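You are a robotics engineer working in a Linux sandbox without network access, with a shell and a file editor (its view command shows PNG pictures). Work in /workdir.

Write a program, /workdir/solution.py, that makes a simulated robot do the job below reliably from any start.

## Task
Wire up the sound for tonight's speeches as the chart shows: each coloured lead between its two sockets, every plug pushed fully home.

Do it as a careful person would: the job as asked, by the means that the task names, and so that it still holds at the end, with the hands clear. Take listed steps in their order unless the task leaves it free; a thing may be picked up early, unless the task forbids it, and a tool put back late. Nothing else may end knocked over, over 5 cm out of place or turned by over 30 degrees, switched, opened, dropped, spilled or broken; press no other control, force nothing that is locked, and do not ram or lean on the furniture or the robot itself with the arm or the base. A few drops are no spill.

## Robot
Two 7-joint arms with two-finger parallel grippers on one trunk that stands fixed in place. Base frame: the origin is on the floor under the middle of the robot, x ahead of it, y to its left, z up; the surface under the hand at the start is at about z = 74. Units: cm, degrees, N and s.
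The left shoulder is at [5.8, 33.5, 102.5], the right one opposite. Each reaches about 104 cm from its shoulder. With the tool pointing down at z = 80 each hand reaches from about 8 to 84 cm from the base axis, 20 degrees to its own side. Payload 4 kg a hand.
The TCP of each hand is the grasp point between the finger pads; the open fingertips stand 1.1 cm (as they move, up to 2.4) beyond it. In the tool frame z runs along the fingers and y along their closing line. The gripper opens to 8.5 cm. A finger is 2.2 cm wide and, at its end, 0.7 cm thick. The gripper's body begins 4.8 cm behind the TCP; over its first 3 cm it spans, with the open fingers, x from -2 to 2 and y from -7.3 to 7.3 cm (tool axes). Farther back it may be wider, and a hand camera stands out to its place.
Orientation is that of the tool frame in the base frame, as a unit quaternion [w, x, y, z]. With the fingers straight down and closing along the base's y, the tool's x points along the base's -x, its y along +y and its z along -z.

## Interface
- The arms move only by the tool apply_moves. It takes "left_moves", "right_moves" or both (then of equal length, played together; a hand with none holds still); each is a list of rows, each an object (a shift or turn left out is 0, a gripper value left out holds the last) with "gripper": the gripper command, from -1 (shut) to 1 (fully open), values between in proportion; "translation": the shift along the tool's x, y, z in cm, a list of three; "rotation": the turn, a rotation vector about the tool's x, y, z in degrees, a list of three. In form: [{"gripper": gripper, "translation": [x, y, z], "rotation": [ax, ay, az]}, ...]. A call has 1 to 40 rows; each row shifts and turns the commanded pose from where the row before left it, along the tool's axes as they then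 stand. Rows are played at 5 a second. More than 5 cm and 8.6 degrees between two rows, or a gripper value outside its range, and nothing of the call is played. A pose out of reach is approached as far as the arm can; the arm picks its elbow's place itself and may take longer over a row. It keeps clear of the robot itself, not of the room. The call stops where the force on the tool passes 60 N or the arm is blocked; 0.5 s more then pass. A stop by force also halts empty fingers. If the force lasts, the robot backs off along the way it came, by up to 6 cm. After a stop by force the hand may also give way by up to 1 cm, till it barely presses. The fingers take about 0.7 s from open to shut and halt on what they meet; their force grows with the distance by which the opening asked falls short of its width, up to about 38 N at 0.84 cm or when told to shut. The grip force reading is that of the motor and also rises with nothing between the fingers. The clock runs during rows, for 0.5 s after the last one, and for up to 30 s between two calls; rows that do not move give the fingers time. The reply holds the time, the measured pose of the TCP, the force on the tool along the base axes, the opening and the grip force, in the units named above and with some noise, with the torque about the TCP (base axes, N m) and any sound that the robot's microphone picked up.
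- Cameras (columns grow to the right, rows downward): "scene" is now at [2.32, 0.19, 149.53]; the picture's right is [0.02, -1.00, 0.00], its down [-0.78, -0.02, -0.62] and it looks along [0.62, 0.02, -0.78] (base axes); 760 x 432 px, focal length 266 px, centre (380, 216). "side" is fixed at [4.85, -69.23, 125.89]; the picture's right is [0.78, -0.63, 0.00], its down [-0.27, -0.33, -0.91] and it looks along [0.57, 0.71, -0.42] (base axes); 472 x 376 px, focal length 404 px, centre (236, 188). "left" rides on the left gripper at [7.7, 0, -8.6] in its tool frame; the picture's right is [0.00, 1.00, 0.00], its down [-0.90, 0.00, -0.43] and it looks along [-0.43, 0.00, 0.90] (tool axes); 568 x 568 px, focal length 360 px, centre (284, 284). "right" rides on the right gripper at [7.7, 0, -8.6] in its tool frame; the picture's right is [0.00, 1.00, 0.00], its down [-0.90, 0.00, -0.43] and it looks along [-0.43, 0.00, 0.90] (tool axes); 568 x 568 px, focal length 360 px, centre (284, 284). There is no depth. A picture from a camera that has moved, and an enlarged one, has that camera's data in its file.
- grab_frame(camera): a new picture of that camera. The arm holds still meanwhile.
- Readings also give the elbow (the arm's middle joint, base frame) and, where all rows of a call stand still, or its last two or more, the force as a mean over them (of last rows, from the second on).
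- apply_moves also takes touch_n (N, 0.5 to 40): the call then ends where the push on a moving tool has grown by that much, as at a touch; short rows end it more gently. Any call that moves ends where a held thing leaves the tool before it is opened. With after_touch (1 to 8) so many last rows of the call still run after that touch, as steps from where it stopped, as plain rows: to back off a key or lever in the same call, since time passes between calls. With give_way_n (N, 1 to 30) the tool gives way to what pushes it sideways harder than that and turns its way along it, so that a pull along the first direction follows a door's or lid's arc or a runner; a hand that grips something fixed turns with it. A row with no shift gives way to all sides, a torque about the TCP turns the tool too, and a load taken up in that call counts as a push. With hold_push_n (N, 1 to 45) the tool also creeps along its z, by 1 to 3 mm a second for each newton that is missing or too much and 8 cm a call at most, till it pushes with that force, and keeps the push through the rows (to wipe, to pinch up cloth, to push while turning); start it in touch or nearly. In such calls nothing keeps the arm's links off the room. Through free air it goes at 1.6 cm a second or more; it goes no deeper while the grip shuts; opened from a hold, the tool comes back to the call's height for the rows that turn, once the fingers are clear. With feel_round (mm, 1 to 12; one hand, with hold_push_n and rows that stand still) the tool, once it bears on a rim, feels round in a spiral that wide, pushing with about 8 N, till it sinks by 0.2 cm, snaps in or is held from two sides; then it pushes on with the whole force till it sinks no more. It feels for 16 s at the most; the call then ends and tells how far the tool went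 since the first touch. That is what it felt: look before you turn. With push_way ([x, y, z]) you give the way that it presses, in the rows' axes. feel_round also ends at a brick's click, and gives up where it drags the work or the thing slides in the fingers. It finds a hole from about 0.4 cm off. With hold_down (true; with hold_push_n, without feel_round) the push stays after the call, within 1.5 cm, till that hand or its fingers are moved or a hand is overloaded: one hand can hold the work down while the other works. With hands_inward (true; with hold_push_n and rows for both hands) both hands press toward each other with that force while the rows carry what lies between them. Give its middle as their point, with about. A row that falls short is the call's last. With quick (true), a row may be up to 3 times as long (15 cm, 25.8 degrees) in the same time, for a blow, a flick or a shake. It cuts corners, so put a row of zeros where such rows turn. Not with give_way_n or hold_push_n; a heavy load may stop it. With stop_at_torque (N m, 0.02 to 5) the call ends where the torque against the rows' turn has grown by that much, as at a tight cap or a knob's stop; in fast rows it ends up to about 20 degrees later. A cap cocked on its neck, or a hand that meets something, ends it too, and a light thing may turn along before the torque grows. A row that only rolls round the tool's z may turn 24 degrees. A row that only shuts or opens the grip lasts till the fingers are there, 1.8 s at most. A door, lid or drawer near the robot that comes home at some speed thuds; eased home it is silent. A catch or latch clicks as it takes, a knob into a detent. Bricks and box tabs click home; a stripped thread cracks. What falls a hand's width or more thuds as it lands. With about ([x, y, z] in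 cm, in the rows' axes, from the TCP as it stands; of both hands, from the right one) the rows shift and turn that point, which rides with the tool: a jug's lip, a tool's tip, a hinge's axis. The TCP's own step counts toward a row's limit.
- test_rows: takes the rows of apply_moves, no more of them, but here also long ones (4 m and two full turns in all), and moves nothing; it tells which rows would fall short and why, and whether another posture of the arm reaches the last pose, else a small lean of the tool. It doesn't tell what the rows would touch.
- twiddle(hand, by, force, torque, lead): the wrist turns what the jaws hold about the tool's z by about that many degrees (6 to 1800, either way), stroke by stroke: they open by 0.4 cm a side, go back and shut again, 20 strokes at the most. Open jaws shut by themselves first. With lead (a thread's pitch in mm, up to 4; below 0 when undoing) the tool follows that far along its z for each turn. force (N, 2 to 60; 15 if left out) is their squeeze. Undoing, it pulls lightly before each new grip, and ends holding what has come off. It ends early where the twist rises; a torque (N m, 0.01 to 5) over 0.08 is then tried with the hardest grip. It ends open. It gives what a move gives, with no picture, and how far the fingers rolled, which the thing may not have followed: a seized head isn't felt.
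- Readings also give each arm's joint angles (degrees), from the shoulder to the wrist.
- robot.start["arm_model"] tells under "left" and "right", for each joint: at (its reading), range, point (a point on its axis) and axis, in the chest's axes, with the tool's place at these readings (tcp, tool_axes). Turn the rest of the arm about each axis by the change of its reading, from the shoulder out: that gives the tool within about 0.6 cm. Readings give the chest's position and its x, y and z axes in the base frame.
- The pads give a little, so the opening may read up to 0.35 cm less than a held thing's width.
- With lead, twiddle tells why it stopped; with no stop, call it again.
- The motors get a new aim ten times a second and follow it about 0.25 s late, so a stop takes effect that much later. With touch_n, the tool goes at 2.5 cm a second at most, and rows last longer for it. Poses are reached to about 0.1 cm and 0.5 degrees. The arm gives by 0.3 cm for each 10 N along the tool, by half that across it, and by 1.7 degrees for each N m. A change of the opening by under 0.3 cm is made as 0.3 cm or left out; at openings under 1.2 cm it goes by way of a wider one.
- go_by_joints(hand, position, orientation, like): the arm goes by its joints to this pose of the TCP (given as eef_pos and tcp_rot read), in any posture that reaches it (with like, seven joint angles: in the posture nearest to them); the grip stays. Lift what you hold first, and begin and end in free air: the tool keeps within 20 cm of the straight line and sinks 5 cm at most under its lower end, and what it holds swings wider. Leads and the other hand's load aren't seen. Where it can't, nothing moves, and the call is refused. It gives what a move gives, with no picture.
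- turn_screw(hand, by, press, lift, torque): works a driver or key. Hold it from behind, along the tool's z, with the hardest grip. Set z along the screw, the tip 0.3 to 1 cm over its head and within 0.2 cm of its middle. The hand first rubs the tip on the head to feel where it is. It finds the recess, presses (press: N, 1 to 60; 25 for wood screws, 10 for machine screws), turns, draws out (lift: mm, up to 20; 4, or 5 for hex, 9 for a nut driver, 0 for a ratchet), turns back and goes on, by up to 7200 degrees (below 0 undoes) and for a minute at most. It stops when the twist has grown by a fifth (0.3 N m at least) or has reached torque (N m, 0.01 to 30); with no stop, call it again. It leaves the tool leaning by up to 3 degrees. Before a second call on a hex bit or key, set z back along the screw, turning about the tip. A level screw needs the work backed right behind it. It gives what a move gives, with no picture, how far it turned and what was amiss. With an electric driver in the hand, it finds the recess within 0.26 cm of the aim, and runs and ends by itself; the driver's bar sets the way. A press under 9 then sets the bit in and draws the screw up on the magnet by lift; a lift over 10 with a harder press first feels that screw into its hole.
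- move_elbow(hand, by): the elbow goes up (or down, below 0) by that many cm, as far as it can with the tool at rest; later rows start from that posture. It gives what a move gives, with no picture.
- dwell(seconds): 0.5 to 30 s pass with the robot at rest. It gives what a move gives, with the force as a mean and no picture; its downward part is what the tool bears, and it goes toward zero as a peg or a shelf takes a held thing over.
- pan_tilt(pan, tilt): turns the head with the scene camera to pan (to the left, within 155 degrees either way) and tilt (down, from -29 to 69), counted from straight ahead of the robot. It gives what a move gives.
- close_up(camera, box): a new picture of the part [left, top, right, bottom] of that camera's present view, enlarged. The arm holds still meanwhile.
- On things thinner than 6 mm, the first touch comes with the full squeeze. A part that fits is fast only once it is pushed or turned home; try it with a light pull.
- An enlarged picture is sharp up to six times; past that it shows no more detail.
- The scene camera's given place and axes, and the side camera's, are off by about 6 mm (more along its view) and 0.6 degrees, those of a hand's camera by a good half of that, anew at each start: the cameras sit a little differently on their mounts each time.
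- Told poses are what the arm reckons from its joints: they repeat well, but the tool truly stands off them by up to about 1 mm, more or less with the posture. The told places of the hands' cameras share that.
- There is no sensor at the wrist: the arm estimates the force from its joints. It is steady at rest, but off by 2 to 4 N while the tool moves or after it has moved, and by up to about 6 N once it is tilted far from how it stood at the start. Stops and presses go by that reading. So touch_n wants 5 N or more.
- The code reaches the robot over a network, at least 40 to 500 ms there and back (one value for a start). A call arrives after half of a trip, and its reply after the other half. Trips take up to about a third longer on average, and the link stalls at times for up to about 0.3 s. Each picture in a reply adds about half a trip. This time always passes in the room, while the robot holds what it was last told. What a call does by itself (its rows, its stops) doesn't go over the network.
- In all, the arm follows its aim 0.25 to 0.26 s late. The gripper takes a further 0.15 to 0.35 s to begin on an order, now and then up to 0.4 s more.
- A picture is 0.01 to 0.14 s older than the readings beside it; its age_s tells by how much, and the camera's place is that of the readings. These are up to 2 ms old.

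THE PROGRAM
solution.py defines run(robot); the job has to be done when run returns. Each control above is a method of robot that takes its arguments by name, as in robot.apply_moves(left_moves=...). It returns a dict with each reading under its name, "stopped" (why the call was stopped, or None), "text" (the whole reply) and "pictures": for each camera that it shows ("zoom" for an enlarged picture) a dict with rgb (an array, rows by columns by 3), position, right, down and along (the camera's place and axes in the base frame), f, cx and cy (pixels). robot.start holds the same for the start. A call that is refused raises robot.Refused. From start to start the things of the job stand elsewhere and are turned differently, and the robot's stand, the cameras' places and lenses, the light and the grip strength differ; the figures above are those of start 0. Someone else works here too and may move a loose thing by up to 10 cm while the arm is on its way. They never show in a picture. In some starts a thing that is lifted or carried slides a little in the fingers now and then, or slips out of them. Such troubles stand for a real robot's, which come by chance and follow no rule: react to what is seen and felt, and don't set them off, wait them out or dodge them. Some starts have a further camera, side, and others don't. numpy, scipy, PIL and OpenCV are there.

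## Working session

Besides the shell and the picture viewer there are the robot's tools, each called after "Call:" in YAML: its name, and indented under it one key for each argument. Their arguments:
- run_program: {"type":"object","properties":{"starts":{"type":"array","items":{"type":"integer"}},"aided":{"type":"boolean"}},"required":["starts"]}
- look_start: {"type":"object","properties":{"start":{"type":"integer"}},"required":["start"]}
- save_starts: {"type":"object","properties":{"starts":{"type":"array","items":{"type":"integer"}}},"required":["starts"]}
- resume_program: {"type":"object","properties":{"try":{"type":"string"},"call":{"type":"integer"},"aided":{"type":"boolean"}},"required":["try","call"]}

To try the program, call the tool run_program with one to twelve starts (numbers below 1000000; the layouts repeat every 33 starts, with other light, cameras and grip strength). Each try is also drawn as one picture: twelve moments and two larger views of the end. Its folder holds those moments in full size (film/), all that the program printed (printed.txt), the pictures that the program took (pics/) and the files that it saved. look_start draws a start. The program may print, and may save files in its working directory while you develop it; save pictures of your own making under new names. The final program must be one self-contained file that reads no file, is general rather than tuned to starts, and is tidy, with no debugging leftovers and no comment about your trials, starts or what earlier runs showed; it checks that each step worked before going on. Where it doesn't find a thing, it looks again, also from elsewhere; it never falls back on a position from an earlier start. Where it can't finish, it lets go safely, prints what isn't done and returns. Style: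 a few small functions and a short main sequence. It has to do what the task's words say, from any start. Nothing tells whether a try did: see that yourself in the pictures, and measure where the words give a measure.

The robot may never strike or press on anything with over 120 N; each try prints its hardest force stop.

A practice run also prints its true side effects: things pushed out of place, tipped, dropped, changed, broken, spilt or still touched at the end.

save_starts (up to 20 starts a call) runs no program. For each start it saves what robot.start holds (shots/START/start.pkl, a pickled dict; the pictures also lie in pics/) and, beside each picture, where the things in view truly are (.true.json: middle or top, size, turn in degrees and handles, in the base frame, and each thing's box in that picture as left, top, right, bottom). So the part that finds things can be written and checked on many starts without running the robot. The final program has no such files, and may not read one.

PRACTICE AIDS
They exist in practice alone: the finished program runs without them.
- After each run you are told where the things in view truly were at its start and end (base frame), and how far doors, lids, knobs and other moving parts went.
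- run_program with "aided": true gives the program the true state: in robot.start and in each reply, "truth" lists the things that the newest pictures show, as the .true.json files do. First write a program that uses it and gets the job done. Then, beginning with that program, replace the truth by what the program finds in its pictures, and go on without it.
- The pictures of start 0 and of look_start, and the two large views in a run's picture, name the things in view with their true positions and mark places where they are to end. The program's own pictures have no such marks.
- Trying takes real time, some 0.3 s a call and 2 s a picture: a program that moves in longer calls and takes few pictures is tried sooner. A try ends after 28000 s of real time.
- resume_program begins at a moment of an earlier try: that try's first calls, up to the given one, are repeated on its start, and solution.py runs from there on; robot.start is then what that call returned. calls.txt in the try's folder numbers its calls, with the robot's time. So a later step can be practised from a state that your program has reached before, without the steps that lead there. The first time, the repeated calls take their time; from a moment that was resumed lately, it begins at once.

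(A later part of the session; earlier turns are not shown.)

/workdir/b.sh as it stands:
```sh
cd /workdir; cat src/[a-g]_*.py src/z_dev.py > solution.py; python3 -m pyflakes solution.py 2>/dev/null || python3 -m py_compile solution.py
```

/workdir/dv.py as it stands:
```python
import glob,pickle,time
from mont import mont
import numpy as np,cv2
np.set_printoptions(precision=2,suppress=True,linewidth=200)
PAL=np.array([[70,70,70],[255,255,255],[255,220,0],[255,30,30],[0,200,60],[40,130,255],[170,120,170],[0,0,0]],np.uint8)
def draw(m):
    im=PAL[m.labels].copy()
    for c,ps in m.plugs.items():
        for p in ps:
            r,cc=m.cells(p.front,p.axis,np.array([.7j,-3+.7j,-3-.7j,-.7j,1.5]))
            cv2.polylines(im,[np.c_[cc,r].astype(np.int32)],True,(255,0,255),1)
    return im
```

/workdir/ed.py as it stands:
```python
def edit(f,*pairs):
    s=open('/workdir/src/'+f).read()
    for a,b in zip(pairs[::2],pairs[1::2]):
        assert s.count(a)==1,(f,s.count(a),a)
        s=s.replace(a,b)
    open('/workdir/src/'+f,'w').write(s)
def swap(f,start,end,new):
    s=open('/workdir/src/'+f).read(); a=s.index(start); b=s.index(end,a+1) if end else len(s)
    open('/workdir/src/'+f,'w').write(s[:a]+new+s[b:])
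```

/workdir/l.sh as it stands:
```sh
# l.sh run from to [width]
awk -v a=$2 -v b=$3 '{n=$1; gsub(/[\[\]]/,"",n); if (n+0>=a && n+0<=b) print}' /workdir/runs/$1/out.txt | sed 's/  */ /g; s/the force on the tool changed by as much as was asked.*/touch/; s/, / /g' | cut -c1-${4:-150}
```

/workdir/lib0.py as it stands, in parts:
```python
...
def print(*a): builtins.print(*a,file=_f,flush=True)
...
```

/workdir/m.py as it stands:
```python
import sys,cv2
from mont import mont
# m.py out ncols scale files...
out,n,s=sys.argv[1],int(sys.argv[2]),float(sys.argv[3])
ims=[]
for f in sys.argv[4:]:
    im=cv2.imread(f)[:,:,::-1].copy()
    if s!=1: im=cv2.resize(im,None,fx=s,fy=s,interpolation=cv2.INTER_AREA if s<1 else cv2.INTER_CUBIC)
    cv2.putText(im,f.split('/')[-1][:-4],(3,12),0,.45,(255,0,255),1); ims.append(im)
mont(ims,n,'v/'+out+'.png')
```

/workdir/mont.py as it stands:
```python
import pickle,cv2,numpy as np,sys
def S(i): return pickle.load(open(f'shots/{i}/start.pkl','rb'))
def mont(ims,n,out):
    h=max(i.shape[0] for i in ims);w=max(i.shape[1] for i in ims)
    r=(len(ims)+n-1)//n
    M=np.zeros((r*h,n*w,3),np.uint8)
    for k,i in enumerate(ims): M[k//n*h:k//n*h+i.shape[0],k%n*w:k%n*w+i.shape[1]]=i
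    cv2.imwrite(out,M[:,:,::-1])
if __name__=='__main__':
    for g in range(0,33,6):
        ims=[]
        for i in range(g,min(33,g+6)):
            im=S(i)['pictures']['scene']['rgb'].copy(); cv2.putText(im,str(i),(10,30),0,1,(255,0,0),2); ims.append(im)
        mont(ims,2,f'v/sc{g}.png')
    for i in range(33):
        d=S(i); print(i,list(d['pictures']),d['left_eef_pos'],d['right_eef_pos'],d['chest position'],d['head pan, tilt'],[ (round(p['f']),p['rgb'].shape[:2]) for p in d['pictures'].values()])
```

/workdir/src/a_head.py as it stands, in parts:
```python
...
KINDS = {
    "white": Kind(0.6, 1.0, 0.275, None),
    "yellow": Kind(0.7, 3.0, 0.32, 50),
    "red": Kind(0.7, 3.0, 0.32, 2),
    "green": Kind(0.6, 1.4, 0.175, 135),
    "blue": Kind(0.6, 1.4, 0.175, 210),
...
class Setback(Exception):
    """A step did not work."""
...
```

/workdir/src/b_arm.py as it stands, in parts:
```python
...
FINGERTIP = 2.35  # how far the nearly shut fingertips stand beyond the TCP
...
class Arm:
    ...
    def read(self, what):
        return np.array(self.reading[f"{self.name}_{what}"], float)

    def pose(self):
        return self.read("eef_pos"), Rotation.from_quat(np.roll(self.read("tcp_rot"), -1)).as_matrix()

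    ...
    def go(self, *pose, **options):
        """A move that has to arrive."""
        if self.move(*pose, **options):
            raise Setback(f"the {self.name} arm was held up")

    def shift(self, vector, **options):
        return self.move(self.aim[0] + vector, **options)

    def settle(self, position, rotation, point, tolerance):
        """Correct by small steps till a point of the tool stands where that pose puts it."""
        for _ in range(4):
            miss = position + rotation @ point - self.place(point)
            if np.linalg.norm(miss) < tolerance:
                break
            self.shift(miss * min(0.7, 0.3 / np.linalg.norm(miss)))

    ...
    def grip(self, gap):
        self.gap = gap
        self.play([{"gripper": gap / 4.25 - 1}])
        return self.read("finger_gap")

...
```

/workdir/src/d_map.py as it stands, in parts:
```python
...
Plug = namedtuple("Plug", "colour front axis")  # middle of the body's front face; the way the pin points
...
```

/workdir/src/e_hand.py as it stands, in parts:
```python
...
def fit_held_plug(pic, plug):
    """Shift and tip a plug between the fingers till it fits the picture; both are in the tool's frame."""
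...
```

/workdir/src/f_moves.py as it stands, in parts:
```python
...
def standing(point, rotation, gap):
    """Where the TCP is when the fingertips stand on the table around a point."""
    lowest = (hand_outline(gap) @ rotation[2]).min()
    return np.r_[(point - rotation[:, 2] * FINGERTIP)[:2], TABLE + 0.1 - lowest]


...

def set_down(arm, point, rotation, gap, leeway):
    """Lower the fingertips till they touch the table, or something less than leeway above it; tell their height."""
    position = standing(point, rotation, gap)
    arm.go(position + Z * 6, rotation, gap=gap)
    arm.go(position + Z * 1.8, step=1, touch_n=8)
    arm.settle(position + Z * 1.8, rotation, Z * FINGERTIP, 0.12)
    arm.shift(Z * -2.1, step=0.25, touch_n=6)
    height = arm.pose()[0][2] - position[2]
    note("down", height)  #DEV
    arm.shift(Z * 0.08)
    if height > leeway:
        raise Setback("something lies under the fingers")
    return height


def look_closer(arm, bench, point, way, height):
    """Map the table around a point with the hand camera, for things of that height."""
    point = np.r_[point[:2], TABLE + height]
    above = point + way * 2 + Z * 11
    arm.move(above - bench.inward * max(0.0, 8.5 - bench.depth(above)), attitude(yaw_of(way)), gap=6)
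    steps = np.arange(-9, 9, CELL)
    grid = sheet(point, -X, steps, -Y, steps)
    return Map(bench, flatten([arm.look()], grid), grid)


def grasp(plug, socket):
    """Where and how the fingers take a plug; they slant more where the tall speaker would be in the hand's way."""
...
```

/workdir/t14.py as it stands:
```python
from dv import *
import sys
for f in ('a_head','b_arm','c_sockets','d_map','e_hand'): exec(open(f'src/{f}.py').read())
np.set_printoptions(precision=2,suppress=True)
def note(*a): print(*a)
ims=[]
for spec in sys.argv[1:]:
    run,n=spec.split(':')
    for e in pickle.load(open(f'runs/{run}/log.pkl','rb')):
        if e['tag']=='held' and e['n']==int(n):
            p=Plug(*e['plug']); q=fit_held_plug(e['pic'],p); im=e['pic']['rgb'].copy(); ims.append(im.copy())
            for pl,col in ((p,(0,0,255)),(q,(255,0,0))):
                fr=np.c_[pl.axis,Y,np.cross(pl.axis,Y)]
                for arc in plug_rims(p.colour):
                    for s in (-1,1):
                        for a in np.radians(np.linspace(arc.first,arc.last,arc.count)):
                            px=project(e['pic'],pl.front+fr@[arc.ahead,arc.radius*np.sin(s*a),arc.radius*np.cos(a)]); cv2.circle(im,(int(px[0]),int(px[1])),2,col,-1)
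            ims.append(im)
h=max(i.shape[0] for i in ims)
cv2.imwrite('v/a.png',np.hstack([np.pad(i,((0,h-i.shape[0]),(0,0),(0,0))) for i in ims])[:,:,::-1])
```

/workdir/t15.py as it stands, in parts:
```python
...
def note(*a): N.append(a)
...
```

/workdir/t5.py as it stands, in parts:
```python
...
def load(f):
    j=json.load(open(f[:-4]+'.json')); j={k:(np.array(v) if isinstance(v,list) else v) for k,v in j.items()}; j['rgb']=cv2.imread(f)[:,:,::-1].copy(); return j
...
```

```bash
cd /workdir && n=$(grep "SETBACK the white" runs/021_start72/out.txt | sed 's/\].*//; s/\[//'); sh l.sh 021_start72 $((n-62)) $n 150 | sed 's/J\( -\?[0-9]\+\)\+//' | grep -v "ring"
```

```text
 95 t175.2 l 1r [57.23 35.48 78.99] y-0.1 t8.4 F [-20.4 0.5 2.2] g 1.2  
 96 t176.4 l 2r [57.24 35.5 79.01] y-0.1 t8.0 F [-8.5 0.5 -0.8] g 1.2  
 97 t178.1 l 1r [57.23 35.49 79.01] y-0.0 t8.0 F [0.0 -0.1 -1.0] g 2.52  
 98 t179.7 l 2r [54.82 35.44 84.24] y0.1 t16.0 F [0.9 0.0 0.0] g 3.2  
[101] gap 0.47 0.98 []
 102 t184.5 l 3r [54.21 35.49 80.53] y0.1 t30.7 F [0.9 -0.8 -0.7] g 3.2  
 103 t186.0 l 3r touch_n=10 [54.2 35.46 78.49] y-0.0 t30.7 F [0.5 -0.4 -1.5] g 3.2  
 104 t186.9 l 1r [53.97 35.46 78.41] y0.1 t30.7 F [1.2 0.7 -1.0] g 3.2  
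 105 t187.8 l 1r [53.86 35.44 78.4] y0.1 t30.7 F [1.1 0.8 -1.2] g 3.2  
[105] sleeve
 106 t189.3 l 1r [53.79 35.47 78.51] y0.1 t30.9 F [-0.9 -0.5 1.2] g 0.64  
 107 t190.2 l 1r [53.8 35.47 78.52] y-0.0 t30.5 F [-3.1 -0.5 1.2] g 0.64  
 108 t191.1 l 1r [53.79 35.47 78.5] y-0.0 t30.7 F [-6.7 -1.0 2.6] g 0.64  
 109 t192.0 l 1r [53.8 35.48 78.51] y0.3 t30.5 F [-7.2 0.3 0.4] g 0.64  
 110 t192.9 l 1r [53.8 35.47 78.52] y0.3 t30.6 F [-10.8 0.0 1.7] g 0.64  
 111 t194.1 l 1r [53.8 35.46 78.49] y0.3 t30.9 F [-15.2 -0.3 3.6] g 0.6  
 112 t195.0 l 1r [53.87 35.47 78.55] y0.1 t30.3 F [-16.5 0.2 1.2] g 0.6  
 113 t195.9 l 1r [53.91 35.45 78.65] y0.2 t30.7 F [-17.0 1.7 1.7] g 0.56  
 114 t196.8 l 1r [53.95 35.45 78.61] y-0.0 t30.6 F [-19.4 0.2 1.2] g 0.52  
 115 t197.7 l 1r [53.99 35.46 78.58] y0.1 t30.4 F [-21.8 -1.5 2.5] g 0.52  
 116 t198.7 l 1r [54.0 35.45 78.55] y-0.1 t30.7 F [-25.3 0.6 2.6] g 0.52  
 117 t199.6 l 1r [54.01 35.44 78.54] y0.1 t30.7 F [-28.2 0.2 0.7] g 0.52  
 118 t200.5 l 1r [54.03 35.43 78.53] y0.3 t30.5 F [-31.3 -0.7 2.7] g 0.52  
 119 t202.0 l 4r [54.01 35.44 78.53] y0.4 t31.1 F [-7.5 -0.2 2.1] g 0.48  
 120 t204.1 l 1r [53.97 35.45 78.62] y0.4 t31.2 F [1.0 -0.3 -1.2] g 1.79  
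 121 t207.3 l 3r [54.93 35.48 84.14] y-0.0 t15.2 F [-0.9 -0.7 0.8] g 3.2  
[124] gap 0.45 0.99 []
 125 t210.9 l 3r [54.31 35.43 80.37] y-0.1 t30.2 F [1.4 -0.1 -0.4] g 3.2  
 126 t212.4 l 3r touch_n=10 [54.33 35.5 78.34] y0.1 t30.2 F [1.2 -0.6 0.7] g 3.2  
 127 t213.3 l 1r [54.03 35.39 78.45] y0.1 t30.2 F [0.8 0.1 -1.0] g 3.2  
 128 t214.2 l 1r [53.88 35.52 78.45] y0.1 t30.2 F [1.4 0.5 -0.9] g 3.2  
[128] sleeve
 129 t215.8 l 1r [53.85 35.52 78.52] y0.1 t30.2 F [-0.7 0.1 1.6] g 0.64  
 130 t216.7 l 1r [53.85 35.52 78.52] y0.1 t30.0 F [-2.8 0.0 1.4] g 0.64  
 131 t217.6 l 1r [53.85 35.52 78.52] y-0.0 t29.9 F [-6.7 -0.4 2.6] g 0.64  
 132 t218.5 l 1r [53.85 35.51 78.52] y0.1 t30.0 F [-10.0 1.0 0.1] g 0.64  
 133 t219.4 l 1r [53.86 35.5 78.5] y0.1 t29.8 F [-13.0 0.9 0.7] g 0.64  
 134 t220.3 l 1r [53.87 35.52 78.5] y-0.1 t29.7 F [-17.0 0.1 0.4] g 0.64  
 135 t221.2 l 1r [53.9 35.52 78.47] y0.1 t29.9 F [-20.2 1.6 1.9] g 0.6  
 136 t222.2 l 1r [54.01 35.55 78.53] y0.1 t29.9 F [-22.8 0.9 2.2] g 0.56  
 137 t223.1 l 1r [54.03 35.55 78.55] y0.3 t29.7 F [-23.6 0.8 0.1] g 0.56  
 138 t224.1 l 1r [54.04 35.55 78.5] y0.1 t30.2 F [-26.8 1.1 0.8] g 0.56  
 139 t225.0 l 1r [54.05 35.54 78.5] y0.1 t29.9 F [-28.0 0.1 0.4] g 0.56  
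 140 t225.9 l 1r [54.06 35.57 78.52] y-0.1 t29.5 F [-29.5 0.2 2.0] g 0.56  
 141 t226.8 l 1r [54.06 35.56 78.5] y-0.2 t29.5 F [-29.7 -0.1 3.0] g 0.56  
 142 t227.8 l 1r [54.07 35.56 78.47] y-0.4 t29.8 F [-30.1 0.3 3.5] g 0.56  
 143 t228.7 l 1r [54.07 35.55 78.47] y-0.3 t29.8 F [-30.1 2.4 3.8] g 0.56  
 144 t229.7 l 1r [54.07 35.57 78.48] y-0.0 t29.5 F [-29.8 2.0 3.4] g 0.56  
 145 t230.6 l 1r [54.08 35.57 78.48] y-0.3 t29.5 F [-30.1 2.2 3.8] g 0.56  
 146 t231.6 l 1r [54.07 35.57 78.48] y-0.0 t29.8 F [-30.0 3.4 3.9] g 0.56  
 147 t232.6 l 1r [54.08 35.56 78.49] y-0.3 t29.4 F [-30.5 3.1 2.4] g 0.56  
 148 t234.0 l 1r [54.02 35.56 78.69] y-0.4 t29.5 F [-3.8 -0.8 5.1] g 0.44  STOP 1 (left hand): the arm was blocked; the comm
 149 t234.9 l 1r [54.02 35.57 78.67] y-0.4 t29.5 F [-4.1 -0.9 5.3] g 0.44  
 150 t236.8 l 1r [54.02 35.57 78.59] y-0.4 t29.5 F [0.4 0.8 -0.4] g 1.79  
 151 t238.2 l 2r [54.62 35.51 84.13] y0.1 t15.1 F [0.3 -0.8 0.3] g 3.2  
[154] gap 0.43 0.99 []
 155 t243.6 l 7r touch_n=10 [56.94 35.45 78.37] y0.1 t8.0 F [0.7 -0.6 -0.2] g 3.2  
 156 t245.1 l 1r [56.94 35.47 78.36] y0.2 t8.0 F [0.3 -0.3 -0.4] g 1.2  
 157 t249.2 l 17r touch_n=40 [52.02 35.48 78.37] y0.1 t8.0 F [0.0 0.3 -0.3] g 1.2  
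[157] SETBACK the white plug does not go fully home
```

```bash
cd /workdir && sh l.sh 021_start72 80 95 150 | sed 's/J\( -\?[0-9]\+\)\+//' ; grep -n "snap" runs/021_start72/out.txt | sed 's/  */ /g; s/J\( -\?[0-9]\+\)\+//' | cut -c1-130; grep -E "down|pick" runs/021_start70/out.txt | sed 's/  */ /g' | tr '\n' ';' | cut -c1-1500; python3 m.py a 2 0.8 runs/021_start70/0070_top.jpg runs/021_start70/0146_top.jpg runs/021_start70/0183_top.jpg runs/021_start70/0292_top.jpg runs/021_start70/0395_top.jpg runs/021_start70/0631_top.jpg
```

```text
 80 t134.9 l 2r touch_n=10 [51.63 36.9 82.12] y95.9 t8.1 F [-0.3 -0.7 -0.4] g 1.2  
 81 t136.0 l 1r touch_n=10 [50.55 36.86 82.18] y95.9 t8.1 F [-1.0 -0.2 -1.3] g 1.2  
[81] carry 1.48 12 6
 82 t139.1 l 12r touch_n=10 [47.6 41.92 82.13] y0.3 t8.3 F [0.0 -1.6 0.3] g 1.2  
 83 t142.6 l 2r touch_n=10 [49.6 35.33 82.09] y0.4 t8.1 F [-0.3 0.7 -0.9] g 1.2  
[86] held [-0.06 -0.05 0.12] 0.9 0.66
 87 t148.9 l 2r touch_n=10 [54.43 35.46 79.06] y-0.1 t8.7 F [0.3 0.5 0.1] g 1.2  
 88 t150.2 l 3r [55.9 35.5 79.04] y-0.1 t8.7 F [0.5 0.5 -0.3] g 1.2  
 89 t151.2 l 1r [55.9 35.52 79.18] y-0.1 t8.7 F [1.7 0.1 0.3] g 1.2  
[89] aligned [56.32 35.48 77.28] [59.54 35.47 77.25] []
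 90 t154.2 l 12r touch_n=9 [56.95 35.5 79.22] y-0.1 t8.7 F [-0.6 0.0 -1.3] g 1.2  STOP 11 (left hand): touch
[90] pushed [ 0.32 -0.01 0.06] 0.32
 91 t171.5 l 3r feel_round=3 hold_push_n=10 [57.19 35.46 78.99] y0.1 t8.5 F [-7.1 -0.4 -0.9] g 1.2  the left tool went si
[91] felt [ 0.56 -0.03 -0.18] []
 92 t172.4 l 1r [57.2 35.49 79.0] y0.1 t8.3 F [-11.2 0.8 3.0] g 1.2  
 93 t173.3 l 1r [57.22 35.48 79.0] y0.1 t8.3 F [-12.9 0.8 2.1] g 1.2  
 94 t174.3 l 1r [57.23 35.48 79.01] y-0.1 t8.0 F [-17.1 0.9 4.1] g 1.2  
 95 t175.2 l 1r [57.23 35.48 78.99] y-0.1 t8.4 F [-20.4 0.5 2.2] g 1.2  
175: 203 t354.5 l 1r [57.38, 35.49, 79.15] y-0.3 t8.7 F [-14.4, -1.0, 0.7] g 1.2  heard: snap
231: 259 t465.4 l 1r [57.43, 24.99, 79.06] y-0.2 t12.4 F [-16.9, -0.8, 2.8] g 1.23  heard: snap
289: 318 t549.9 l 1r [54.22, 17.98, 78.42] y0.8 t30.3 F [-17.6, 1.0, 0.4] g 0.72  heard: snap
350: 380 t642.2 l 1r [54.2, 7.46, 78.46] y0.2 t30.3 F [-15.8, -0.2, -1.2] g 0.72  heard: snap
403: 434 t739.5 r 1r [54.07, -23.06, 78.54] y-0.0 t30.0 F [-11.5, 1.4, -0.3] g 0.72  heard: snap
460: 492 t822.0 r 1r [54.32, -4.46, 78.41] y0.2 t29.8 F [-16.8, 0.2, -1.9] g 0.72  heard: snap
495: 528 t886.9 r 1r [57.46, -41.22, 79.24] y0.0 t8.0 F [-14.0, 0.8, -1.9] g 1.23  heard: snap
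535: 569 t953.1 r 1r [57.34, -10.53, 79.37] y0.5 t7.6 F [-12.6, -2.0, 0.2] g 1.23  heard: snap
570: 605 t1022.0 r 1r [57.3, -34.79, 79.24] y-0.5 t7.5 F [-17.4, -0.4, -0.5] g 1.23  heard: snap
622: 658 t1115.3 l 1r [57.21, 1.49, 79.24] y0.0 t7.7 F [-12.7, -0.6, 0.2] g 1.23  heard: snap
[73] pick [50.66 5.57 74.7 ] 120.0 0.01 0.13 [];[76] down 0.36;[92] pick [51.72 1.67 74.7 ] 122.0 0.11 0.15 [];[96] down 0.3;[152] down 0.37;[165] down 0.36;[177] down 0.37;[186] pick [57.02 24.79 74.6 ] 98.0 0.06 0.17 [];[190] down 0.34;[205] pick [53.5 27.43 74.6 ] 100.0 0.0 0.0 [];[208] down -0.05;[241] pick [59.34 16.97 74.6 ] -42.0 0.01 0.07 [];[244] down 0.32;[260] pick [53.6 25.02 74.6 ] -35.0 0.0 0.01 [];[263] down -0.03;[295] pick [ 54.41 -13.87 74.7 ] -85.0 0.5 0.47 [];[299] down 1.37;[308] pick [ 56.5 -31.79 74.6 ] -74.0 0.0 0.12 [];[312] down 0.32;[327] pick [ 58.6 -28.41 74.6 ] -70.0 0.0 0.0 [];[330] down -0.07;[360] pick [49.14 5.89 74.6 ] 98.0 0.0 0.0 [];[365] down -0.06;[401] down 0.91;[410] pick [ 54.12 -39.92 74.6 ] -80.0 0.0 0.0 [];[414] down -0.06;[447] pick [52.48 18.04 74.6 ] 88.0 0.0 0.0 [];[451] down -0.03;[489] down 0.01;[504] pick [56.07 -5.24 74.7 ] -100.0 0.0 0.09 [];[508] down -0.0;[564] down 0.19;[579] pick [ 55.78 -14.71 74.7 ] 79.0 0.06 0.14 [];[582] down 0.11;[637] down -0.01;[652] pick [55.58 1.31 74.7 ] -71.0 0.0 0.0 [];[656] down -0.06;
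```

View /workdir/v/a.png

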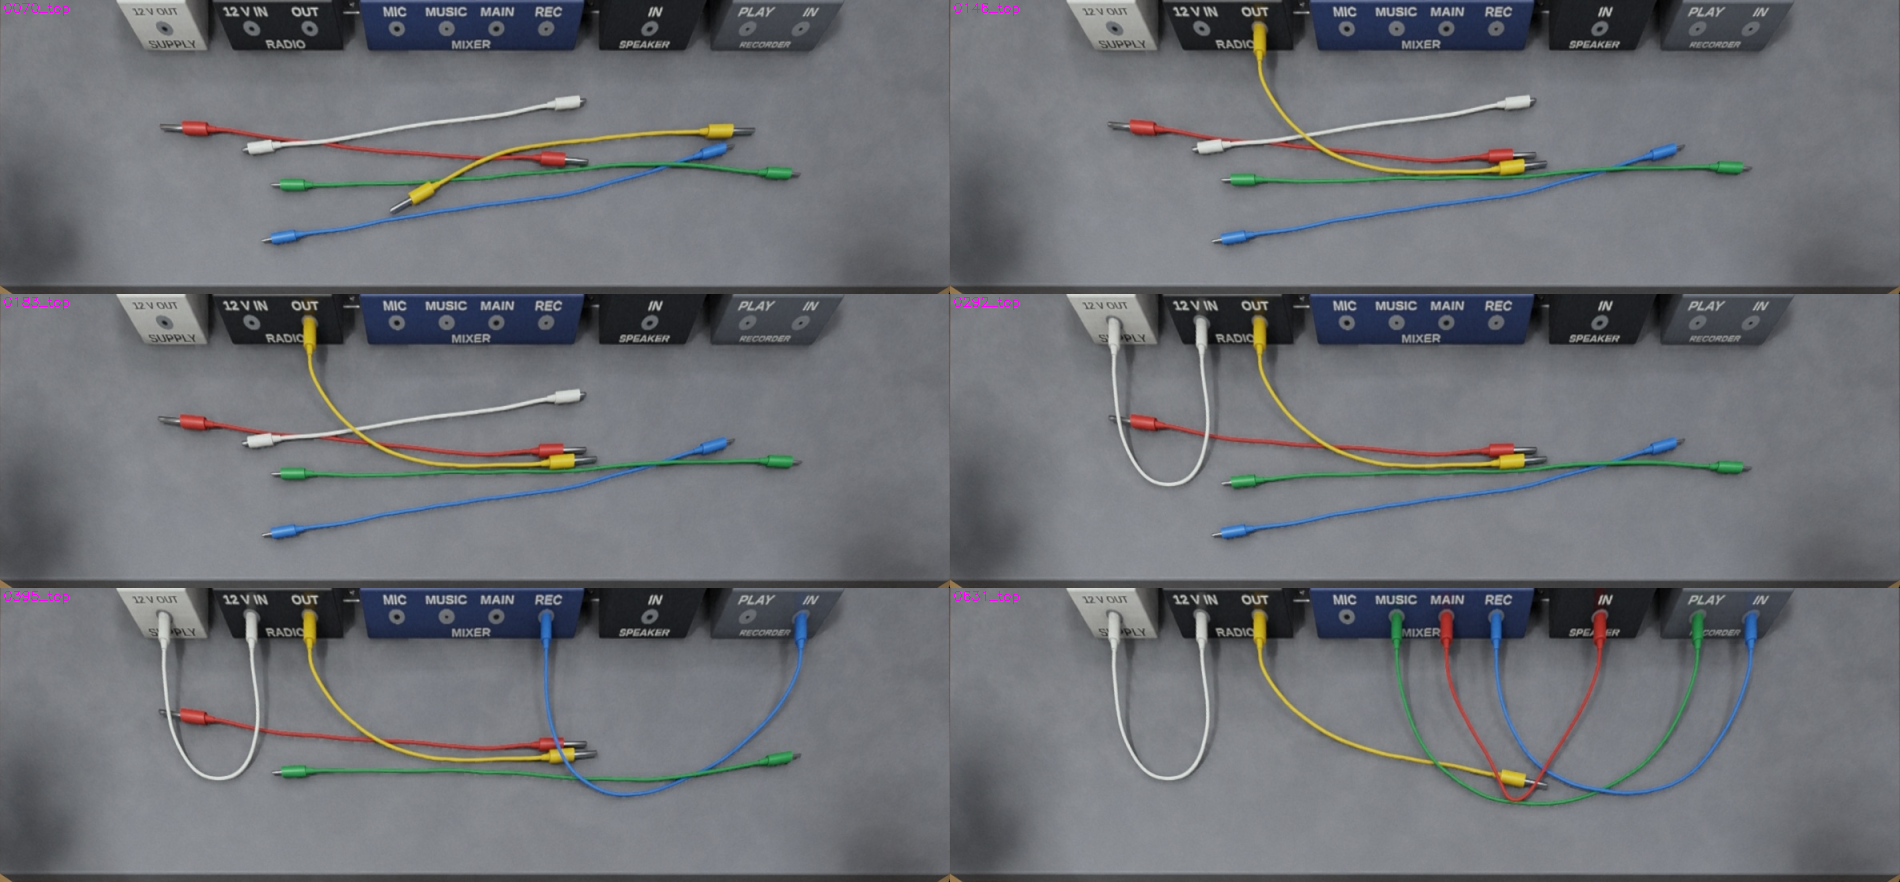

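```bash
cd /workdir && grep -E "TASK [01] |\] gap|snap" runs/021_start85/out.txt | sed 's/  */ /g; s/J\( -\?[0-9]\+\)\+//' | cut -c1-110 | grep -A3 "TASK [01] " | head -30; grep -h "\] gap" runs/0{18,19,20,21}_*/out.txt | awk '$3>0.04&&$3<0.3{printf "%s ",$3}'; cat > p.py <<'E'
from ed import *
swap('f_moves.py','def set_down','def look_closer','''def set_down(arm, point, rotation, gap, leeway):
    """Lower the fingertips till they touch the table, or something less than leeway above it; tell their height."""
    position = standing(point, rotation, gap)

    def touch():
        arm.settle(position + Z * 1.8, rotation, Z * FINGERTIP, 0.12)
        arm.shift(Z * -2.1, step=0.25, touch_n=6)
        note("down", arm.pose()[0][2] - position[2])  #DEV
        return arm.pose()[0][2] - position[2]

    arm.go(position + Z * 6, rotation, gap=gap)
    arm.go(position + Z * 1.8, step=1, touch_n=8)
    height = touch()
    if gap > 1 and 0.22 < height < 0.6:  # a finger stands on another cord: brush that aside
        note("brush")  #DEV
        arm.shift(Z * -0.15, gap=gap + 2.4)
        arm.go(position + Z * 1.8, step=1)
        arm.grip(gap)
        height = touch()
    arm.shift(Z * 0.08)
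    if height > leeway:
        raise Setback("something lies under the fingers")
    return height


''')
E
python3 p.py; sh b.sh
```

```text
[70] TASK 0 white [64.84 30.72 74.5 ] 80.04 True None True 0
[132] TASK 0 white [51.99 26.12 74.5 ] 107.04 True left False 0
 154 t284.4 l 3r feel_round=3 hold_push_n=10 [67.35, 35.5, 79.09] y0.5 t8.8 F [-1.1, 0.0, -0.3] g 1.23  STOP 3
[162] gap 0.12 0.99 []
[167] TASK 1 white [59.14 2.43 74.5 ] -76.96 True left True 0
[185] TASK 1 white [59.63 5.79 74.5 ] -86.96 True left False 0
[204] TASK 1 white [54.95 14.66 74.5 ] -54.96 True left True 0
[222] TASK 1 white [52.53 17.49 74.5 ] -55.96 True left False 0
 245 t449.0 l 1r [67.3, 25.02, 79.12] y-0.0 t8.5 F [-9.4, -0.7, 0.7] g 1.21  heard: snap
[253] gap -0.01 0.98 []
[286] gap 1.1 0.97 []
0.07 0.2 0.05 0.08 0.08 0.09 0.06 0.07 0.12 0.12 
```

Call:
run_program:
  starts: [70,95,85]
  aided: true

```text
start 70: the program ran to its end; ended at 1285 s after 681 calls; force stops 0; side effects: none; picture: runs/022_start70/film.png
truly, at the start (base frame, cm): white lead middle [59.7, 5.6, 74.4]; white plug middle [57.0, 24.7, 74.6], turned -172.0 degrees; white plug middle [62.6, -13.5, 74.6], turned 7.0 degrees; yellow lead middle [57.1, -13.3, 74.5]; yellow plug middle [50.6, 5.6, 74.7], turned 29.0 degrees; yellow plug middle [59.0, -33.4, 74.7], turned -179.0 degrees; red lead middle [57.2, 10.6, 74.3]; red plug middle [59.3, 33.8, 74.7], turned 177.0 degrees; red plug middle [55.4, -12.7, 74.7], turned -4.0 degrees; green lead middle [53.8, -9.5, 74.4]; green plug middle [52.3, 20.9, 74.6], turned 0.0 degrees; green plug middle [53.8, -40.0, 74.6], turned 177.0 degrees; blue lead middle [50.5, -5.0, 74.3]; blue plug middle [45.7, 22.0, 74.6], turned -171.0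 degrees; blue plug middle [56.6, -31.8, 74.6], turned 16.0 degrees
truly, at the end (base frame, cm): white lead middle [57.9, 30.0, 75.5]; white plug middle [68.0, 35.5, 77.2], turned -88.0 degrees; white plug middle [68.0, 25.0, 77.2], turned -90.0 degrees; yellow lead middle [57.8, 13.2, 75.6]; yellow plug middle [69.0, 18.0, 77.2], turned -90.0 degrees; yellow plug middle [69.0, 7.5, 77.2], turned -90.0 degrees; red lead middle [57.2, -12.6, 75.3]; red plug middle [69.0, -4.5, 77.2], turned -89.0 degrees; red plug middle [69.0, -23.0, 77.2], turned -102.0 degrees; green lead middle [55.3, -18.8, 75.3]; green plug middle [68.2, 1.5, 77.2], turned -92.0 degrees; green plug middle [68.2, -34.8, 77.2], turned 101.0 degrees; blue lead middle [55.8, -24.4, 75.4]; blue plug middle [68.2, -10.5, 77.2], turned -86.0 degrees; blue plug middle [68.2, -41.2, 77.2], turned 104.0 degrees
Setback: something lies under the fingers.
All five leads are wired as the chart shows, every plug fully home.

start 95: the program ran to its end; ended at 1166 s after 742 calls; force stops 0; side effects: none; picture: runs/022_start95/film.png
truly, at the start (base frame, cm): white lead middle [58.0, 15.0, 74.5]; white plug middle [53.3, 33.4, 74.6], turned -177.0 degrees; white plug middle [61.1, -3.8, 74.6], turned 0.0 degrees; yellow lead middle [62.7, -8.9, 74.3]; yellow plug middle [65.2, 11.2, 74.7], turned 173.0 degrees; yellow plug middle [60.6, -29.1, 74.7], turned -6.0 degrees; red lead middle [59.0, 12.3, 74.5]; red plug middle [59.0, 35.6, 74.7], turned -175.0 degrees; red plug middle [56.2, -10.8, 74.7], turned -15.0 degrees; green lead middle [55.9, -2.3, 74.3]; green plug middle [67.3, 25.7, 74.6], turned 151.0 degrees; green plug middle [48.6, -31.8, 74.6], turned -13.0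 degrees; blue lead middle [58.3, 14.3, 74.3]; blue plug middle [63.5, 40.9, 74.6], turned -11.0 degrees; blue plug middle [45.5, -9.0, 74.6], turned 138.0 degrees
truly, at the end (base frame, cm): white lead middle [58.1, 36.5, 75.6]; white plug middle [68.0, 40.5, 77.2], turned 87.0 degrees; white plug middle [68.0, 30.0, 77.2], turned 88.0 degrees; yellow lead middle [58.3, 17.8, 75.4]; yellow plug middle [69.0, 23.0, 77.2], turned 90.0 degrees; yellow plug middle [69.0, 12.5, 77.2], turned 90.0 degrees; red lead middle [56.8, -8.5, 75.4]; red plug middle [69.0, 0.5, 77.2], turned 89.0 degrees; red plug middle [69.0, -18.0, 77.2], turned 91.0 degrees; green lead middle [54.7, -11.7, 75.1]; green plug middle [68.2, 6.5, 77.2], turned -89.0 degrees; green plug middle [68.2, -29.8, 77.2], turned -90.0 degrees; blue lead middle [55.5, -20.9, 75.5]; blue plug middle [68.2, -5.5, 77.2], turned -90.0 degrees; blue plug middle [68.2, -36.2, 77.2], turned -90.0 degrees
All five leads are wired as the chart shows, every plug fully home.

start 85: the program ran to its end; ended at 1012 s after 623 calls; force stops 0; side effects: none; picture: runs/022_start85/film.png
truly, at the start (base frame, cm): white lead middle [63.4, 9.8, 74.3]; white plug middle [64.4, 29.0, 74.6], turned 171.0 degrees; white plug middle [63.9, -9.4, 74.6], turned -2.0 degrees; yellow lead middle [62.4, -7.1, 74.4]; yellow plug middle [67.0, 12.6, 74.7], turned 169.0 degrees; yellow plug middle [58.7, -27.0, 74.7], turned -8.0 degrees; red lead middle [60.7, 6.7, 74.5]; red plug middle [59.3, 29.8, 74.7], turned -177.0 degrees; red plug middle [66.9, -15.2, 74.8], turned 14.0 degrees; green lead middle [48.2, -12.6, 74.2]; green plug middle [47.9, 17.9, 74.6], turned 1.0 degrees; green plug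 middle [48.8, -43.1, 74.6], turned -180.0 degrees; blue lead middle [55.4, -10.3, 74.3]; blue plug middle [58.0, 17.0, 74.6], turned -4.0 degrees; blue plug middle [51.9, -37.6, 74.6], turned 173.0 degrees
truly, at the end (base frame, cm): white lead middle [58.5, 32.8, 76.0]; white plug middle [67.9, 35.5, 77.1], turned 92.0 degrees; white plug middle [68.0, 25.0, 77.2], turned 91.0 degrees; yellow lead middle [59.1, 9.9, 75.6]; yellow plug middle [69.0, 18.0, 77.2], turned 90.0 degrees; yellow plug middle [69.0, 7.5, 77.2], turned 90.0 degrees; red lead middle [56.8, -12.9, 75.6]; red plug middle [69.0, -4.5, 77.2], turned -90.0 degrees; red plug middle [69.0, -23.0, 77.2], turned -90.0 degrees; green lead middle [54.7, -17.0, 75.3]; green plug middle [68.2, 1.5, 77.2], turned -88.0 degrees; green plug middle [68.2, -34.8, 77.2], turned -92.0 degrees; blue lead middle [55.6, -26.0, 75.2]; blue plug middle [68.2, -10.5, 77.2], turned -89.0 degrees; blue plug middle [68.2, -41.2, 77.2], turned -92.0 degrees
All five leads are wired as the chart shows, every plug fully home.
```

```bash
cd /workdir && cat > br.sh <<'E'
for d in runs/$1_*; do grep -E "\] (down|brush|pick|SETBACK|held|relocate|TASK)" $d/out.txt | awk -v d=$d '/TASK/{if(b)print d,s; s=$1" "$4; b=0; next} /brush/{b=1} /pick/{s=s" pick"; next} /down/{s=s" "$3; next} /held/{s=s" "$0; next} {s=s" "$2} END{if(b)print d,s}'; done | sed 's/  */ /g'
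E
sh br.sh 022; n=$(grep "TASK 0 white.*left" runs/022_start85/out.txt | tail -1| sed 's/\].*//; s/\[//'); sh l.sh 022_start85 $((n+12)) $((n+50)) 250 | sed 's/J\( -\?[0-9]\+\)\+//' | cut -c1-170| grep -v "ring" | head -30
```

```text
runs/022_start70 [70] yellow pick 0.37 brush -0.01 [89] held [0.01 0.01 0.01] 0.0 0.88
runs/022_start70 [130] yellow 0.33 brush -0.02 relocate
runs/022_start70 [214] white pick 0.27 brush 1.03 SETBACK
runs/022_start70 [288] red pick 0.31 brush -0.05 [306] held [0.16 0.05 0.01] 0.3 0.86
runs/022_start70 [481] blue pick 0.27 brush -0.04 [501] held [ 0.07 0.05 -0. ] 0.0 0.89
runs/022_start85 [180] yellow pick 0.44 brush 0.24 [202] held [-0.23 -0.04 -0.03] 0.3 0.86
runs/022_start85 [283] white pick 0.36 brush -0.04 [301] held [-0.07 -0.04 0.01] -0.3 0.79
runs/022_start85 [321] red pick 0.3 brush 0.3 [341] held [ 0.08 -0.08 0.02] -0.3 0.86
runs/022_start95 [377] red pick 0.32 brush 0.02 [398] held [ 0.07 -0.01 -0.01] 0.3 0.86
runs/022_start95 [502] green pick 0.34 brush -0.03 relocate
runs/022_start95 [526] green pick 0.23 brush 0.31 relocate
runs/022_start95 [640] blue pick 0.39 brush 0.38 relocate
 239 t410.1 l 4r touch_n=10 [59.42 35.51 81.83] y0.1 t7.9 F [0.5 0.9 -0.5] g 1.21  
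[242] held [-0.16 0. 0.15] -0.9 0.6
 243 t416.5 l 2r touch_n=10 [64.44 35.48 78.93] y0.1 t7.3 F [-0.3 0.1 0.7] g 1.21  
 244 t418.0 l 4r [65.91 35.4 78.89] y0.1 t6.8 F [-1.0 0.0 -0.2] g 1.21  
 245 t418.8 l 1r [65.9 35.55 78.97] y0.1 t6.8 F [-0.2 -0.1 -0.2] g 1.21  
[245] aligned [66.28 35.54 77.14] [69.52 35.48 77.13] [([66.5 35.5 76.9] 94.0 94) ([53.3 14.1 74.6] 0.0 90)]
 246 t421.2 l 12r touch_n=9 [66.49 35.55 78.93] y0.0 t6.7 F [-0.4 0.5 -0.1] g 1.21  STOP 9 (left hand): touch
[246] pushed [-0.15 0.06 -0.04] -0.15
 247 t438.4 l 3r feel_round=3 hold_push_n=10 [67.08 35.45 79.12] y0.2 t6.7 F [-8.2 2.9 5.4] g 1.21  the left tool went since the first touch: [0.55 -0.09 0.15]
[247] felt [0.44 0.01 0.15] [([67.7 35.5 77.0] 95.0 94) ([53.3 14.1 74.6] 0.0 90)]
 248 t439.3 l 1r [67.09 35.49 79.13] y-0.0 t6.4 F [-10.8 2.0 4.0] g 1.21  
 249 t440.1 l 1r [67.12 35.47 79.15] y-0.0 t6.0 F [-14.1 1.3 4.0] g 1.21  
 250 t441.0 l 1r [67.16 35.47 79.12] y0.3 t6.5 F [-17.7 0.7 6.6] g 1.21  
 251 t441.8 l 1r [67.32 35.48 79.14] y0.3 t6.4 F [-16.2 -0.3 4.0] g 1.21  heard: snap
 252 t442.7 l 1r [67.34 35.48 79.15] y0.2 t6.3 F [-18.6 -0.4 2.9] g 1.21  
 253 t443.7 l 2r [67.33 35.51 79.15] y0.4 t6.4 F [-8.4 0.9 7.1] g 1.21  
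 254 t445.4 l 1r [67.33 35.52 79.15] y0.2 t6.3 F [0.3 -1.1 0.7] g 2.53  
 255 t446.9 l 2r [64.75 35.27 83.87] y-0.1 t15.1 F [1.5 -0.5 0.1] g 3.19  
[258] gap 0.08 0.99 [([67.9 35.5 77.1] 94.0 93) ([53.3 14.1 74.6] 0.0 90)]
 259 t452.7 l 2r touch_n=8 [64.74 35.36 91.75] y-0.1 t15.5 F [0.5 -1.4 -1.1] g 3.19  
 260 t455.3 l 9r [38.27 54.92 93.59] y-0.5 t0.3 F [0.7 -0.4 -0.2] g 3.19  
[263] SURVEY [0 2 3]
[263] TASK 1 white [53.46 12.34 74.5 ] -87.99 True left True 3.87
[263] free 20.17 [49.31 29.9 74.5 ]
 264 t460.5 l 11r [49.77 33.83 84.77] y87.6 t0.2 F [1.2 0.7 0.8] g 6.01  
 267 t463.7 l 2r [49.64 29.83 82.04] y85.7 t-0.1 F [0.7 0.6 0.3] g 1.56  
 268 t466.0 l 5r touch_n=8 [49.69 29.76 77.81] y85.7 t-0.1 F [0.5 0.2 1.1] g 1.56  
 269 t466.9 l 1r [49.49 29.88 78.06] y85.7 t-0.1 F [1.0 0.2 -0.1] g 1.56  
 270 t467.7 l 1r [49.43 29.91 78.19] y85.7 t-0.1 F [0.9 -0.5 -0.8] g 1.56  
 271 t470.3 l 9r touch_n=6 [49.48 29.94 76.43] y85.7 t-0.1 F [0.0 -0.2 1.1] g 1.56  STOP 9 (left hand): touch
```

```bash
cd /workdir && cat > t16.py <<'E'
from dv import *
import sys
from multiprocessing import Pool
for f in ('a_head','b_arm','c_sockets','d_map','e_hand'): exec(open(f'src/{f}.py').read())
np.set_printoptions(precision=2,suppress=True,linewidth=200)
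N=[]
def note(*a): N.append(a)
import os
if not os.path.exists('held.pkl'):
  E=[]
  for d in sorted(sum((glob.glob('runs/'+g) for g in ('018*','019*','020*','022*')),[])):
    for e in pickle.load(open(d+'/log.pkl','rb')):
        if e['tag']=='held' and e['truth']:
            p=Plug(*e['plug']); at,R=e['pose']; c=at+R@(p.front+p.axis*(KINDS[p.colour].pin-4)/2); e['run']=d[5:]
            E.append((e,min([t for t in e['truth'] if t['name']==p.colour+' plug'],key=lambda t:np.linalg.norm(t['centre']-c))))
  pickle.dump(E,open('held.pkl','wb'))
E=[(e,Plug(*e['plug']),T) for e,T in pickle.load(open('held.pkl','rb')) if e['plug'][0] in sys.argv[1]]
def held(i):
    e,p,T=E[i]; q=fit_held_plug(e['pic'],p); at,R=e['pose']; pin=KINDS[p.colour].pin; out=[]
    for q in (q,p):
        c=at+R@(q.front+q.axis*(pin-4)/2); pitch=np.degrees(np.arcsin((R@q.axis)[2])); d=c-T['centre']; dp=pitch-(T['tilt']-90); out+=[*d,dp,d[2]+np.radians(dp)*(pin+4)/2]
    return (*out,N[-1][-1])
if __name__=='__main__':
  with Pool(2) as P: r=np.array(P.map(held,range(len(E))))
  print(len(r)); print(r.mean(0)); print(r.std(0)); print(abs(r).max(0))
  for i in np.argsort(r[:,-1])[:6].tolist()+np.argsort(-abs(r[:,3]))[:4].tolist(): print(f"{E[i][0]['run']}:{E[i][0]['n']}",r[i])
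E
python3 t16.py white;  python3 t14.py 022_start85:242 021_start72:86
```

```text
63
[ 0.03  0.01 -0.01  0.06 -0.01  0.01  0.   -0.02  0.13 -0.02  0.7 ]
[0.1  0.08 0.07 0.83 0.07 0.1  0.06 0.05 1.51 0.05 0.08]
[0.33 0.17 0.2  3.08 0.22 0.34 0.15 0.18 6.8  0.19 0.85]
020_start58:85 [ 0.07  0.15  0.05 -2.83 -0.08  0.13  0.09  0.03 -2.83 -0.09  0.51]
020_start63:197 [ 0.12  0.05 -0.05  0.98 -0.01 -0.03 -0.   -0.06 -0.82 -0.09  0.53]
019_start43:252 [ 0.15  0.07 -0.01  2.06  0.08 -0.27  0.   -0.06 -0.04 -0.06  0.53]
019_start35:69 [ 0.06  0.05 -0.12 -2.19 -0.22  0.02  0.06 -0.01 -0.39 -0.03  0.58]
019_start40:265 [-0.02  0.05 -0.09  0.43 -0.07 -0.1   0.03 -0.03  0.13 -0.02  0.59]
019_start44:95 [-0.1  -0.09 -0.13  0.12 -0.13 -0.09  0.01 -0.05  0.42 -0.03  0.59]
019_start38:137 [ 0.29 -0.08 -0.08  3.08  0.06  0.05 -0.07 -0.1   4.88  0.11  0.71]
020_start58:85 [ 0.07  0.15  0.05 -2.83 -0.08  0.13  0.09  0.03 -2.83 -0.09  0.51]
019_start35:69 [ 0.06  0.05 -0.12 -2.19 -0.22  0.02  0.06 -0.01 -0.39 -0.03  0.58]
019_start43:252 [ 0.15  0.07 -0.01  2.06  0.08 -0.27  0.   -0.06 -0.04 -0.06  0.53]
held [-0.16  0.    0.15] -0.8999999999999999 0.6043531228154341
held [-0.06 -0.05  0.12] 0.8999999999999999 0.6607493280965308
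```

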